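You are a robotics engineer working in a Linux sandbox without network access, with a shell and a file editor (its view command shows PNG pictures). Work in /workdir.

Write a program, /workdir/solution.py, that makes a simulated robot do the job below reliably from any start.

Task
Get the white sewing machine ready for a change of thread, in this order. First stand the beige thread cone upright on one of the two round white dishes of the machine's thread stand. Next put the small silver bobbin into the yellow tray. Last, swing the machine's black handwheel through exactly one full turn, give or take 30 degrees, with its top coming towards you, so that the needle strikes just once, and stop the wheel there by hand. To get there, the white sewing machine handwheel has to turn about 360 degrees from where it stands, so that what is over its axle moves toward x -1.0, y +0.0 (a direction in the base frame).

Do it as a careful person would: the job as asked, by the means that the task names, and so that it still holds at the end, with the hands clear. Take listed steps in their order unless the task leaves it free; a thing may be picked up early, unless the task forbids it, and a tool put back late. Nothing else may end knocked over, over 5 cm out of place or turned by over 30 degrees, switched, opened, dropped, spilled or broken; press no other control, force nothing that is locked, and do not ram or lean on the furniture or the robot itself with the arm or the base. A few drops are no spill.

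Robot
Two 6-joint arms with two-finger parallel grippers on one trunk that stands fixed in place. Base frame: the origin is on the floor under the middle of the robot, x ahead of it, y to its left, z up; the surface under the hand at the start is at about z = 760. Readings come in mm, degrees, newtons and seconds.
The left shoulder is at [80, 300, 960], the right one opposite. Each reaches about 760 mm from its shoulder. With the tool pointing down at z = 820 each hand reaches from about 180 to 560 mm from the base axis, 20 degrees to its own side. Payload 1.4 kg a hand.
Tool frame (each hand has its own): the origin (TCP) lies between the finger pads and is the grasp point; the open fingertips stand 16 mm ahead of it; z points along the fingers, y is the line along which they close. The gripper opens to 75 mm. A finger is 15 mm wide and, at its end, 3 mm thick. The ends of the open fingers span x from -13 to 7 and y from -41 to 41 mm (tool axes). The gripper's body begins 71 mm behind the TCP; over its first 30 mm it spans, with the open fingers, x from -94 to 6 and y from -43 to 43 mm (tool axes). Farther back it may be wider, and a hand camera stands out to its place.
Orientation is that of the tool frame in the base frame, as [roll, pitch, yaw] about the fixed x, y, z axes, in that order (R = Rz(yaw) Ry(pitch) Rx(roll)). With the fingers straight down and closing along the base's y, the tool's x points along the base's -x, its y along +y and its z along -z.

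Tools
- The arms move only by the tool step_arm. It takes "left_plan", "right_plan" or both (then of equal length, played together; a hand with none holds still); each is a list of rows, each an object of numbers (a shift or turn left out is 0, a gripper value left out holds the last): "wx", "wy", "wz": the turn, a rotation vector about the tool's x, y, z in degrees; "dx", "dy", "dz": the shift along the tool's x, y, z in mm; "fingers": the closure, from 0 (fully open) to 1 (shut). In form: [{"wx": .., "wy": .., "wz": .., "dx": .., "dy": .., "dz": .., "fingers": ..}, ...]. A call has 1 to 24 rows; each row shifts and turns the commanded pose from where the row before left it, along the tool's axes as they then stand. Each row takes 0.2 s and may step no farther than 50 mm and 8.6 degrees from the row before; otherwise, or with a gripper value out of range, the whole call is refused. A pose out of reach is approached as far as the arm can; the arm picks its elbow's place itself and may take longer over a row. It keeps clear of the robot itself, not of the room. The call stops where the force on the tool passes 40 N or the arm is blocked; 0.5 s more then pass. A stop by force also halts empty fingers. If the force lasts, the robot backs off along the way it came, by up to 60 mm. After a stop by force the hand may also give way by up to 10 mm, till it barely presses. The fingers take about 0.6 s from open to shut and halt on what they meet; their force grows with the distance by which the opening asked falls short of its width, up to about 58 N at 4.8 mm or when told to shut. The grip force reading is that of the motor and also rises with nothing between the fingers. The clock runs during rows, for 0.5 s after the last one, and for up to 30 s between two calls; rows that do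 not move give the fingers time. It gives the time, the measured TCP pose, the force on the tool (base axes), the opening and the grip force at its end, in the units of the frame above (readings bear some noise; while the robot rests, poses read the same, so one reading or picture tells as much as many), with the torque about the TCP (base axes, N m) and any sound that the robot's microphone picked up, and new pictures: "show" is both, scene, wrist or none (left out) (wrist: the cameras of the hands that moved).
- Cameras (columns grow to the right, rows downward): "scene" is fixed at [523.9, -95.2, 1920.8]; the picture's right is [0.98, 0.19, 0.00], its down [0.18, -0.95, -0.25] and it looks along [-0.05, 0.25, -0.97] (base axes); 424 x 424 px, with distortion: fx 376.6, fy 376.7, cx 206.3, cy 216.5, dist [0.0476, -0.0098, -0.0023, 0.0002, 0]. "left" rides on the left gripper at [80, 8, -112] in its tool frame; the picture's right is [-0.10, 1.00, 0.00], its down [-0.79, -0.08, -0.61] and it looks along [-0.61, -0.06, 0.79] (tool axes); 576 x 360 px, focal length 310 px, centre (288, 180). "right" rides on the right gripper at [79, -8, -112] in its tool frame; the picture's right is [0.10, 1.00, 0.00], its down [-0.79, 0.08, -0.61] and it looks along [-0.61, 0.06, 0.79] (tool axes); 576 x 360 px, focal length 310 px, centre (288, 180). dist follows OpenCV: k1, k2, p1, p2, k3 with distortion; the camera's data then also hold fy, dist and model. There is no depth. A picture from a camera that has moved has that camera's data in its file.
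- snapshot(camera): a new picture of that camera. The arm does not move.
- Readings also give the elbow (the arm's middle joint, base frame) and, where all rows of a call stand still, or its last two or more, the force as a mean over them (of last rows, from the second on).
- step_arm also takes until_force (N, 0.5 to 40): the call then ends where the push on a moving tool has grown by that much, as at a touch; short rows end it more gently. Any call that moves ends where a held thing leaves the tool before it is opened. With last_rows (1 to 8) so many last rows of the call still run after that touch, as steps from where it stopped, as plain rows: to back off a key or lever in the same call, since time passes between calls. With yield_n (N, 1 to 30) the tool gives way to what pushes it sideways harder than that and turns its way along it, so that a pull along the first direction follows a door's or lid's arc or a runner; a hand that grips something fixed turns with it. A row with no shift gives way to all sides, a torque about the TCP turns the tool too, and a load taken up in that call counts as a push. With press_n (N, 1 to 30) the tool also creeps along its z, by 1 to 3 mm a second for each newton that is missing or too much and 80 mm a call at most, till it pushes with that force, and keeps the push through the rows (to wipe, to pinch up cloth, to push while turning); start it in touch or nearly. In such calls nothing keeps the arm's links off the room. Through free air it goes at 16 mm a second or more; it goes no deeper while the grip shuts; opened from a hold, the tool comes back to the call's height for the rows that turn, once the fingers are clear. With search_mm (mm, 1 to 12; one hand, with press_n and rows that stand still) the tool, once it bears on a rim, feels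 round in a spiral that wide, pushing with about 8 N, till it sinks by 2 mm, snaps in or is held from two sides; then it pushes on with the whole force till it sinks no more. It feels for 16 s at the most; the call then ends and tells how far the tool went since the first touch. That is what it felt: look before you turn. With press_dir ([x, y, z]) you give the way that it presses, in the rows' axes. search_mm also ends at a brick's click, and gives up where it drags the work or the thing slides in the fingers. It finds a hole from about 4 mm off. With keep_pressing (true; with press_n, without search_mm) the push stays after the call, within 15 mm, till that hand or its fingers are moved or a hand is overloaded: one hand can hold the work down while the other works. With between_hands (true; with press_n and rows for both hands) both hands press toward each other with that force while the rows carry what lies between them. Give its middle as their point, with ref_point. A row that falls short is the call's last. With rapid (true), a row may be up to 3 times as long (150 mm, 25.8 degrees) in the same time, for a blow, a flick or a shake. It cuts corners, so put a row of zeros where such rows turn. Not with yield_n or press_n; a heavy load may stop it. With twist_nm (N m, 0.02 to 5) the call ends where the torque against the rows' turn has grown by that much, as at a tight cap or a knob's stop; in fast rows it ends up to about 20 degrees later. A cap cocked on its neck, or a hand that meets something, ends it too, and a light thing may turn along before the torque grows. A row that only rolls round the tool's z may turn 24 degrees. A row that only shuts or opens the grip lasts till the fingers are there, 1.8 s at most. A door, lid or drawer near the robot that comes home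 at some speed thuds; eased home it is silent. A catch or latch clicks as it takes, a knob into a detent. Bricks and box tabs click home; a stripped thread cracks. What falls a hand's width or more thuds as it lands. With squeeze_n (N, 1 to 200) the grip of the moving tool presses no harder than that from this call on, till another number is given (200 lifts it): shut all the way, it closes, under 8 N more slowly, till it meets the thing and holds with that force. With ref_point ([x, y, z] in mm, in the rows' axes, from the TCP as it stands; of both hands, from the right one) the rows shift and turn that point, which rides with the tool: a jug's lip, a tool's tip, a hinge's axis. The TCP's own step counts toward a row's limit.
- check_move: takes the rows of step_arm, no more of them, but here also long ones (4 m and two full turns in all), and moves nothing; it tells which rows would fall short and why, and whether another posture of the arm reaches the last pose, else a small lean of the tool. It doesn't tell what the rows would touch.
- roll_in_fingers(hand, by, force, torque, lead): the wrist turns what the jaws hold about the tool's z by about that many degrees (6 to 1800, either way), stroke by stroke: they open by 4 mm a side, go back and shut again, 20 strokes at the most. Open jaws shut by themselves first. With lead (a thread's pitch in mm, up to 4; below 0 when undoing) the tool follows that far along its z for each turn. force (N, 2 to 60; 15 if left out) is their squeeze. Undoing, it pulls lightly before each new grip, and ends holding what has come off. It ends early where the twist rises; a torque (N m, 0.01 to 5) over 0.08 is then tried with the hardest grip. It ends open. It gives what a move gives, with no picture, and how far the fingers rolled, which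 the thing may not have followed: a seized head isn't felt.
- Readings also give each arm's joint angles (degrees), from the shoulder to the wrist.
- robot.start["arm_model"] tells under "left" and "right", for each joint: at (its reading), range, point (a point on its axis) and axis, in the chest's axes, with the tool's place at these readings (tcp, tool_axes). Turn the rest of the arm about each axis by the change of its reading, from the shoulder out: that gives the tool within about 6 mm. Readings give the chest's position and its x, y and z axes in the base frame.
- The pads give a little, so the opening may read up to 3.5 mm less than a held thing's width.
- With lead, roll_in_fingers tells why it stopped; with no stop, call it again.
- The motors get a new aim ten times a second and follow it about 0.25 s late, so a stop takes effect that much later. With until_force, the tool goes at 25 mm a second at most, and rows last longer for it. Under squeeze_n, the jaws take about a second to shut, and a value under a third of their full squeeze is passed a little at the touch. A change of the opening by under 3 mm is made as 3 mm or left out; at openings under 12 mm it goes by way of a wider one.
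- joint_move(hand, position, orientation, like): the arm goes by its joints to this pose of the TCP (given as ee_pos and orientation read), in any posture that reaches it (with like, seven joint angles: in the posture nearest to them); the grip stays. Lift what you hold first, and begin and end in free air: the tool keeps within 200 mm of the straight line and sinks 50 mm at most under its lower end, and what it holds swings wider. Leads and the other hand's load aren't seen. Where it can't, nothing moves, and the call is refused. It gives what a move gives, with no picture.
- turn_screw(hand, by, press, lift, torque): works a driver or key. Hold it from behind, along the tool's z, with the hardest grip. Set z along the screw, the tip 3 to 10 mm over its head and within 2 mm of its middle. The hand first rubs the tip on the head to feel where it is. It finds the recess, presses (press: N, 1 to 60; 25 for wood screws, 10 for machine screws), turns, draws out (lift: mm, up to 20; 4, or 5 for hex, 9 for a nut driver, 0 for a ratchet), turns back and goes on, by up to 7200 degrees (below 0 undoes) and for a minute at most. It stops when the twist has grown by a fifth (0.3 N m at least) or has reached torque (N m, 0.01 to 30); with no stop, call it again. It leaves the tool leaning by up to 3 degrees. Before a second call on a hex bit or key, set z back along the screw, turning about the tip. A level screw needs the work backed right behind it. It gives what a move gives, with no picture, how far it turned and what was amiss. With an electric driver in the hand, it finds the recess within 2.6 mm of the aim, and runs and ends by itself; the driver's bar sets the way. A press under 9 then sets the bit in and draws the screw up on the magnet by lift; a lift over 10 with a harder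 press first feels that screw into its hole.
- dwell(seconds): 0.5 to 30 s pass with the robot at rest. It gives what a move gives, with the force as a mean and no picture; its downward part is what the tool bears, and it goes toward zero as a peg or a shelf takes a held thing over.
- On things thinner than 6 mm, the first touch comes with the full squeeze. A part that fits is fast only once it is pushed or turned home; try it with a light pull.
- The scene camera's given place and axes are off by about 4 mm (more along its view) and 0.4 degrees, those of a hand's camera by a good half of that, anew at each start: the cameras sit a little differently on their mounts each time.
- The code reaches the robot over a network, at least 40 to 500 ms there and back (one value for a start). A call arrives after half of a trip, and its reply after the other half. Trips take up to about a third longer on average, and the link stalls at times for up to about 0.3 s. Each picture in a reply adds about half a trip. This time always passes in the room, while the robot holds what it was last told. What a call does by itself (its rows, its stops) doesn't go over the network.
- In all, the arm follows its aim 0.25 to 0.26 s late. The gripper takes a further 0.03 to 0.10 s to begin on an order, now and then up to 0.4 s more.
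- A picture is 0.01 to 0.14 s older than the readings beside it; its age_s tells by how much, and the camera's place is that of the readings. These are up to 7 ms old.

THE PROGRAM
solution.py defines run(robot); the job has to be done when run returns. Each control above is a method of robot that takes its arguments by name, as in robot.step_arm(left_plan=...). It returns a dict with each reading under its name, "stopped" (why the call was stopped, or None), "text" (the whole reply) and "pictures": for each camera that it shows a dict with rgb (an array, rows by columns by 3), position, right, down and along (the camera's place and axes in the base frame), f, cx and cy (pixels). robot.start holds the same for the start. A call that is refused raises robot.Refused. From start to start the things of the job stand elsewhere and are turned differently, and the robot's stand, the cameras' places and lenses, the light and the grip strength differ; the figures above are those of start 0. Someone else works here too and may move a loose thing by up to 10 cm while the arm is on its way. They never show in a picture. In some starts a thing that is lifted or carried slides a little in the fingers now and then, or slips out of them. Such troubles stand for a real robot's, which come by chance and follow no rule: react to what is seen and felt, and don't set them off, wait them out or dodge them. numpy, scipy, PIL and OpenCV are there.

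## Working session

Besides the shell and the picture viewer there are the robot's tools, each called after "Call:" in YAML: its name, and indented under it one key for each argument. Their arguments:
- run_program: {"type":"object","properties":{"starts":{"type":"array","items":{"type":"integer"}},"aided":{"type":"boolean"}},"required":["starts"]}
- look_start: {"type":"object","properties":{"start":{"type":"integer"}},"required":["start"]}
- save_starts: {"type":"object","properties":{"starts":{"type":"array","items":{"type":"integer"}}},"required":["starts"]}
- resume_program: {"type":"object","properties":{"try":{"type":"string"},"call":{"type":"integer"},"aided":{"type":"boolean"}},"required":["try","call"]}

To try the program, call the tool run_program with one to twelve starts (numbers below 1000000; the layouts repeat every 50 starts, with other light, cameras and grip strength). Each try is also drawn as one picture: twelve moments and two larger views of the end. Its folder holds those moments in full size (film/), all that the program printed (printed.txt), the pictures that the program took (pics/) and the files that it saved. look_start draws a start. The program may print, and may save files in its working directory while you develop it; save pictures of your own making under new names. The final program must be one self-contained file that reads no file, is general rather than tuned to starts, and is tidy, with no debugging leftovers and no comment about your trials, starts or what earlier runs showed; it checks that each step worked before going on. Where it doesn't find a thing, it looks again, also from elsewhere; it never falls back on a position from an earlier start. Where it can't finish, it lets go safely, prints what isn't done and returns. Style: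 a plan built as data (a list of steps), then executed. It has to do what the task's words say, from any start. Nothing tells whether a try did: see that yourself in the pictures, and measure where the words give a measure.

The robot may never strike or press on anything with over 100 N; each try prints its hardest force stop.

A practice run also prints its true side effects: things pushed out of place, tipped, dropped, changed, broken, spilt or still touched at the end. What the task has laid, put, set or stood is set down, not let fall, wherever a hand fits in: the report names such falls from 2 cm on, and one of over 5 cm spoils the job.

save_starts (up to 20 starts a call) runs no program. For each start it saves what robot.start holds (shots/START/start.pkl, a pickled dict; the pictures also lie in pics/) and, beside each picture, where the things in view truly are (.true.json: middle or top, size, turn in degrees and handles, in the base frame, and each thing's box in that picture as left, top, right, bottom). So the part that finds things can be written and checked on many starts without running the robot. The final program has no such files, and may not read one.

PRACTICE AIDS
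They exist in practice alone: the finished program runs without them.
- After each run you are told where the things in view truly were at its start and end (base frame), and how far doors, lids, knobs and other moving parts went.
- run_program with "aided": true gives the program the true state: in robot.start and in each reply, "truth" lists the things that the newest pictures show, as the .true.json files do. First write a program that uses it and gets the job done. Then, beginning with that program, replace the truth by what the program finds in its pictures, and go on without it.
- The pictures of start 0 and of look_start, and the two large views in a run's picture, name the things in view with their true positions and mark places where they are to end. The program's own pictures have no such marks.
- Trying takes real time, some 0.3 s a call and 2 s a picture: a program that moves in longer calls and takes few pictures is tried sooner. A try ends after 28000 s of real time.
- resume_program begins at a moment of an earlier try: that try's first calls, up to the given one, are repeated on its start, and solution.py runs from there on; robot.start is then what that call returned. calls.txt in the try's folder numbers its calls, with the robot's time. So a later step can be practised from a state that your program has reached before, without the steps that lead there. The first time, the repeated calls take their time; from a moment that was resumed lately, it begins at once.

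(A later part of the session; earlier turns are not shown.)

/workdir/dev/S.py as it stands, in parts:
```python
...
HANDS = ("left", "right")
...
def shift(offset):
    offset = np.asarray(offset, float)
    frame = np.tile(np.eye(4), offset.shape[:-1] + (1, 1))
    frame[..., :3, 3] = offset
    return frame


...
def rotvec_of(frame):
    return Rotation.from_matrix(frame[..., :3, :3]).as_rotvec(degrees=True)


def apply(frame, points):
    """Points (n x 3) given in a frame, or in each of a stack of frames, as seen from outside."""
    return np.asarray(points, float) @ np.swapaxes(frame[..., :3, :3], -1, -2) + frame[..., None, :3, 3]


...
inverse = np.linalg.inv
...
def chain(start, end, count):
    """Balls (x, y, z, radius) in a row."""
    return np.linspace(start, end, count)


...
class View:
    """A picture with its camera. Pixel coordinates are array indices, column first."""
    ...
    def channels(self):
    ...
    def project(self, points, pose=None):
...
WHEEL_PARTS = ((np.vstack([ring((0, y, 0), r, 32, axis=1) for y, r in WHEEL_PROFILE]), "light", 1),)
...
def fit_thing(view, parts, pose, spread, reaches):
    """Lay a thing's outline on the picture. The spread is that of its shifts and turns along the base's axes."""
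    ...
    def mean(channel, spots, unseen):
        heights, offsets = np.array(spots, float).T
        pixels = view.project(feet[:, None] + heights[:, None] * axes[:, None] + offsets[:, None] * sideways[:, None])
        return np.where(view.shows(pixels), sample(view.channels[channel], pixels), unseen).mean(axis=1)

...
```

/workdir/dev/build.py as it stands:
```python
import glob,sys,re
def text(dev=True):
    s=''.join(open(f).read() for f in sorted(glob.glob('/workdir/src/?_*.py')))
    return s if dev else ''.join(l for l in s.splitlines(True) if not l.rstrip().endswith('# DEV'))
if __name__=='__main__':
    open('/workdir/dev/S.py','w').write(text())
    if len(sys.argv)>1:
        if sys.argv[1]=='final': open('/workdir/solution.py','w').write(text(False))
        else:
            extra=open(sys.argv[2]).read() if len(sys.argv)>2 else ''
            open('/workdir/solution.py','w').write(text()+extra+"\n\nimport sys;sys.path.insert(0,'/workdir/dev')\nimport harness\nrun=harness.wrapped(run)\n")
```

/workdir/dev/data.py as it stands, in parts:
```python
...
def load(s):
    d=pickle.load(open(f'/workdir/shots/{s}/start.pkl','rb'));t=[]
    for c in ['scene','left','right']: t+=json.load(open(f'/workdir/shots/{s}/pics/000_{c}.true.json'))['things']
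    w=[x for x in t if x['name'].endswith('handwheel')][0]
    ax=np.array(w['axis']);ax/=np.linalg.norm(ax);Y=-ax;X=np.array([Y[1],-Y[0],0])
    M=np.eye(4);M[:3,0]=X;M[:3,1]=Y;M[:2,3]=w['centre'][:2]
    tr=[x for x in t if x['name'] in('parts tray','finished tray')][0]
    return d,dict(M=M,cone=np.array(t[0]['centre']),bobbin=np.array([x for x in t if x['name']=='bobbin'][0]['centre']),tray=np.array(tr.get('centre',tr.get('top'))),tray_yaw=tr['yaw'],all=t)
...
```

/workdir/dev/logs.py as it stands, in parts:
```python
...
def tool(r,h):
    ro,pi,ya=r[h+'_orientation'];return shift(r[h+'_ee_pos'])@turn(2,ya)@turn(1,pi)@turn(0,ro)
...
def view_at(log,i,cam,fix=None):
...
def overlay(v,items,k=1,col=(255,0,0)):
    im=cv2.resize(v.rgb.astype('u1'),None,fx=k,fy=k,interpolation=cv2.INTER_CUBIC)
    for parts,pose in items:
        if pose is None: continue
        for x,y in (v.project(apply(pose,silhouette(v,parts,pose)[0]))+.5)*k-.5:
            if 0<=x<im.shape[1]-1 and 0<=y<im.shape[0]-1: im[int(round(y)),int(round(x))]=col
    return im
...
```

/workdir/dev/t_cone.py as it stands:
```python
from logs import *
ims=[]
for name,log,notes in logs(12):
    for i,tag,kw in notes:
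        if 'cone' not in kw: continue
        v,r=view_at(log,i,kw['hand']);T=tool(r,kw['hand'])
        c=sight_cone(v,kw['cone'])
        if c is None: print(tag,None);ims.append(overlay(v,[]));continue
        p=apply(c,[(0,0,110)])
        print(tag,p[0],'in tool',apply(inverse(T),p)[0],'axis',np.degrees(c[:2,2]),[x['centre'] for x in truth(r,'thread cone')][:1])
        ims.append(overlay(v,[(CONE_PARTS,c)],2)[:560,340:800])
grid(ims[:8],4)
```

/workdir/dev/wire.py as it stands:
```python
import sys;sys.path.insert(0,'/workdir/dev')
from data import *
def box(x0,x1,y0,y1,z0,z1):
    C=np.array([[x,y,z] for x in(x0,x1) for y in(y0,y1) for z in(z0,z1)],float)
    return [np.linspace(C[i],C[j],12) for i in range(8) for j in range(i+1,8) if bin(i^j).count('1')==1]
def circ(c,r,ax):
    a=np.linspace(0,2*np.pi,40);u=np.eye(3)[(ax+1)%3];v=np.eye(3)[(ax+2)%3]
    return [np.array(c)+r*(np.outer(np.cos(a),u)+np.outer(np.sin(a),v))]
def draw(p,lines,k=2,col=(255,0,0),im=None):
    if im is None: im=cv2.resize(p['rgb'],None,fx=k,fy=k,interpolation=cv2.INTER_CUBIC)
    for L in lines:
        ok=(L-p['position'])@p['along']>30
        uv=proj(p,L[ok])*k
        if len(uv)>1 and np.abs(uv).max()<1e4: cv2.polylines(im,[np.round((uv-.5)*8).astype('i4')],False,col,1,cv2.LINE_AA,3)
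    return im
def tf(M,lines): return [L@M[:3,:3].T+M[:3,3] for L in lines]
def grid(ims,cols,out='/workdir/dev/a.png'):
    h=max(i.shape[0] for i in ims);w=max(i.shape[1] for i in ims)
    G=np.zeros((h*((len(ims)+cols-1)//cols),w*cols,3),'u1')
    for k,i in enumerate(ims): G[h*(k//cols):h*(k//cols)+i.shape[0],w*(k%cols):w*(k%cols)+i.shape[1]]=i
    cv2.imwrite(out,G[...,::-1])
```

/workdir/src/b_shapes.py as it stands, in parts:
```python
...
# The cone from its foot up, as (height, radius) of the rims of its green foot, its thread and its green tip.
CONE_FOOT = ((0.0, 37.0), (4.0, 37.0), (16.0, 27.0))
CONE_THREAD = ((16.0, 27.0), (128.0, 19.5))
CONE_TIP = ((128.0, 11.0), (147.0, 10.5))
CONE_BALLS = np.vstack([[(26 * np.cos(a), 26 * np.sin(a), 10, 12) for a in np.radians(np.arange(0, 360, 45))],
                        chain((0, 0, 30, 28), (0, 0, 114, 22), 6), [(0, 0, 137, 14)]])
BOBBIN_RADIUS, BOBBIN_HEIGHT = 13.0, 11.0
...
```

```bash
cd /workdir && python - <<'E'
p='/workdir/src/b_shapes.py';s=open(p).read()
s=s.replace("(16.0, 27.0))\nCONE_THREAD = ((16.0, 27.0), (128.0, 19.5))\nCONE_TIP = ((128.0, 11.0), (147.0, 10.5))","(16.0, 29.5))\nCONE_THREAD = ((16.0, 29.5), (127.0, 22.0))\nCONE_TIP = ((127.0, 11.7), (147.0, 10.5))")
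s=s.replace("chain((0, 0, 30, 28), (0, 0, 114, 22), 6)","chain((0, 0, 31, 30), (0, 0, 112, 24), 6)")
open(p,'w').write(s)
E
python dev/build.py; cd dev; python t_cone.py; cat > t_wheel0.py <<'E'
from logs import *
from scipy.optimize import least_squares
np.set_printoptions(precision=2)
L=pickle.load(open('/workdir/runs/011_start10/log.pkl','rb'));ims=[]
W=shift([535,51-13,1005])
for r in L:
    if not r.get('pictures'): continue
    log=[('x',{},r)];v,_=view_at(log,0,'right');T=tool(r,'right')
    c,share=fit_thing(v,WHEEL_PARTS,W,(12,12,12,2,.1,2),(25,15,10,6,4,2,2))
    tip=apply(inverse(c),apply(T,[(-3,0,16)]))[0]
    print(c[:3,3],rotvec_of(c),round(share,2),'tip',tip,np.hypot(tip[0],tip[2]).round(1))
    im=overlay(v,[(WHEEL_PARTS,c)],2);ims.append((255*(im/255.)**.6).astype('u1')[:620,240:1040])
grid([ims[k] for k in(0,4,8,12)],2)
E
python t_wheel0.py
```

```text
far dipped [ 615.2 -118.   892.9] in tool [-25.2  -2.9  93.1] axis [0.3 0.9] [[615.0, -115.0, 853.0]]
far [ 615.6 -118.6  892.1] in tool [ 0.5 -3.3 97.1] axis [1.6 1.4] [[615.0, -115.0, 853.0]]
near [ 614.8 -117.2  892. ] in tool [-6.3 -0.4 54.7] axis [0.1 0.9] [[615.0, -115.0, 853.0]]
at [ 614.7 -115.1  892.7] in tool [-5.4  1.2 13. ] axis [0.7 1.1] [[615.0, -115.0, 853.0]]
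shut [ 615.5 -116.2  892.9] in tool [-8.4 -1.2 13.5] axis [0.9 0.6] [[615.0, -115.0, 854.0]]
lifted [ 615.  -116.5  924.4] in tool [-9.1 -1.2 13.3] axis [-0.1  0.3] [[615.0, -115.0, 884.0]]
over [ 752.1 -212.  1114.9] in tool [-7.9 -1.  13.3] axis [-6.3 -2. ] [[756.0, -206.0, 1074.0]]
relaxed [ 756.7 -208.  1087.9] in tool [-12.9  -1.   15. ] axis [2.1 0.6] [[760.0, -205.0, 1043.0]]
open [ 769.6 -204.3 1079.4] in tool [-4.8 -1.7 28.7] axis [0.3 1. ] [[769.0, -202.0, 1039.0]]
back [ 769.2 -206.8 1078.6] in tool [  0.9  -3.7 105.1] axis [0.3 1.1] [[769.0, -202.0, 1039.0]]
[ 539.09   36.6  1005.15] [-0.47  0.   -0.32] 1.0 tip [ -4.01 -60.18  48.14] 48.3
[ 535.2    42.68 1007.03] [ 0.07 -0.    0.56] 1.0 tip [-5.97 -1.09 41.77] 42.2
[ 533.94   43.06 1007.07] [ 0.01 -0.    0.14] 1.0 tip [-15.96  -1.5   38.97] 42.1
[ 533.77   42.6  1006.3 ] [ 0.11 -0.    0.38] 0.94 tip [-29.42  -1.12  31.38] 43.0
[ 534.91   42.8  1006.49] [-0.1  0.  -0. ] 0.95 tip [-42.64  -2.03  13.16] 44.6
[ 542.72   46.36 1009.08] [0.52 0.   3.5 ] 0.76 tip [-51.41  -2.92 -23.69] 56.6
[ 537.93   44.66 1008.63] [ 0.76 -0.    0.78] 0.87 tip [-31.19  -4.21 -43.58] 53.6
[ 534.94   41.65 1008.9 ] [ 0.19 -0.    0.56] 0.91 tip [ -7.99  -0.94 -52.4 ] 53.0
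[ 534.01   50.3  1012.79] [ 0.25  0.   -0.77] 0.87 tip [ 11.42  -9.42 -55.16] 56.3
[ 535.04   34.13 1010.35] [-0.46 -0.    0.49] 0.72 tip [ 23.56   7.55 -46.04] 51.7
[ 533.61   42.76 1009.42] [0.33 0.   0.51] 1.0 tip [ 41.15  -2.19 -15.69] 44.0
[ 533.24   43.05 1009.29] [ 0.38 -0.    0.36] 1.0 tip [38.99 -2.04 10.97] 40.5
[ 533.32   43.37 1008.43] [-0.17 -0.    0.35] 0.96 tip [24.21 -2.42 28.74] 37.6
[ 533.74   43.55 1007.64] [ 0.07 -0.    0.42] 1.0 tip [ 3.06 -2.47 36.82] 36.9
[ 537.6    38.11 1006.61] [-0.13 -0.   -0.64] 1.0 tip [ 0.67 -2.75 34.07] 34.1
[ 539.11   35.4  1006.43] [-0.36  0.    0.07] 0.98 tip [ -2.07 -16.8   34.95] 35.0
```

View /workdir/dev/a.png

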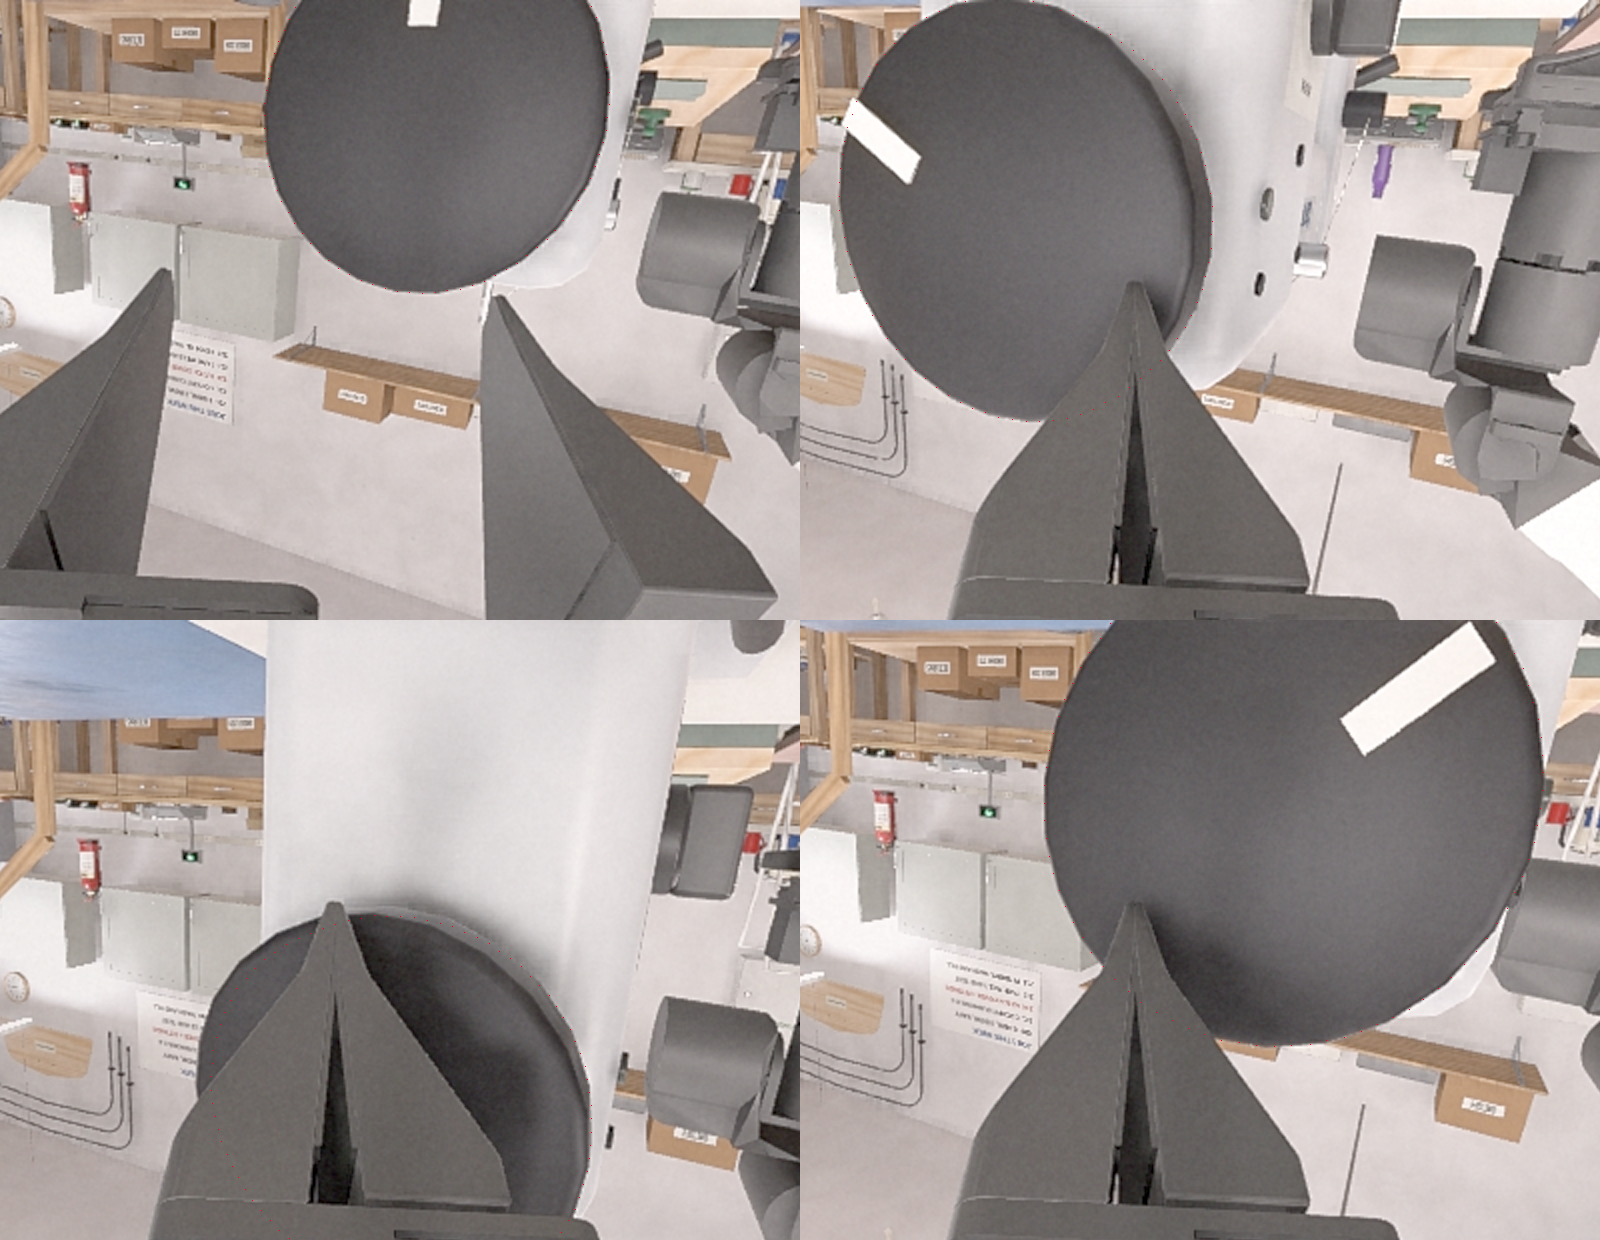

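```bash
cd /workdir/dev && cat > t_tips.py <<'E'
from logs import *
out={h:[] for h in HANDS};ims=[]
for s in range(50):
    d,t=load(s)
    for h in HANDS:
        v=View(d['pictures'][h]);T=tool(d,h);op=d[h+'_opening']
        tips=v.project(apply(T,[(0,k*(op/2+1.5),16) for k in(-1,1)]));o=[]
        for (x,y) in np.round(tips).astype(int):
            w=v.channels['light'][y-18:y+19,x-18:x+19]
            if w[:4].min()<.6 or w[-1].min()>.4: break
            dark=w<(np.median(w[:4])+w[-4:].min())/2;r,c=np.nonzero(dark);top=r<=r.min()+2
            o.append((c[top].mean()-18+x,r.min()-18+y))
        if len(o)==2:
            rays=v.rays(o)@T[:3,:3];e=apply(inverse(T),[v.eye])[0];P=e+rays*((16-e[2])/rays[:,2:])
            out[h].append([P[:,0].mean(),P[:,1].mean(),P[1,1]-P[0,1]-op,P[1,0]-P[0,0]])
            if len(ims)<6: ims.append(cv2.resize((255*(v.rgb[120:200,170:400]/255)**.5).astype('u1'),None,fx=3,fy=3,interpolation=cv2.INTER_CUBIC))
for h in HANDS: a=np.array(out[h]);print(h,len(a),a.mean(0),a.std(0),a.min(0),a.max(0))
grid(ims,2)
E
python t_tips.py
```

```text
left 34 [ 4.5 -0.4  4.7  0. ] [1.6 1.9 1.4 0.3] [ 1.  -4.5  0.4 -0.6] [7.3 3.7 7.3 0.6]
right 3 [ 4.9 -1.6  3.2  1.6] [0.5 3.  5.9 1.3] [ 4.4 -3.9 -1.9 -0.2] [ 5.5  2.7 11.5  2.7]
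```

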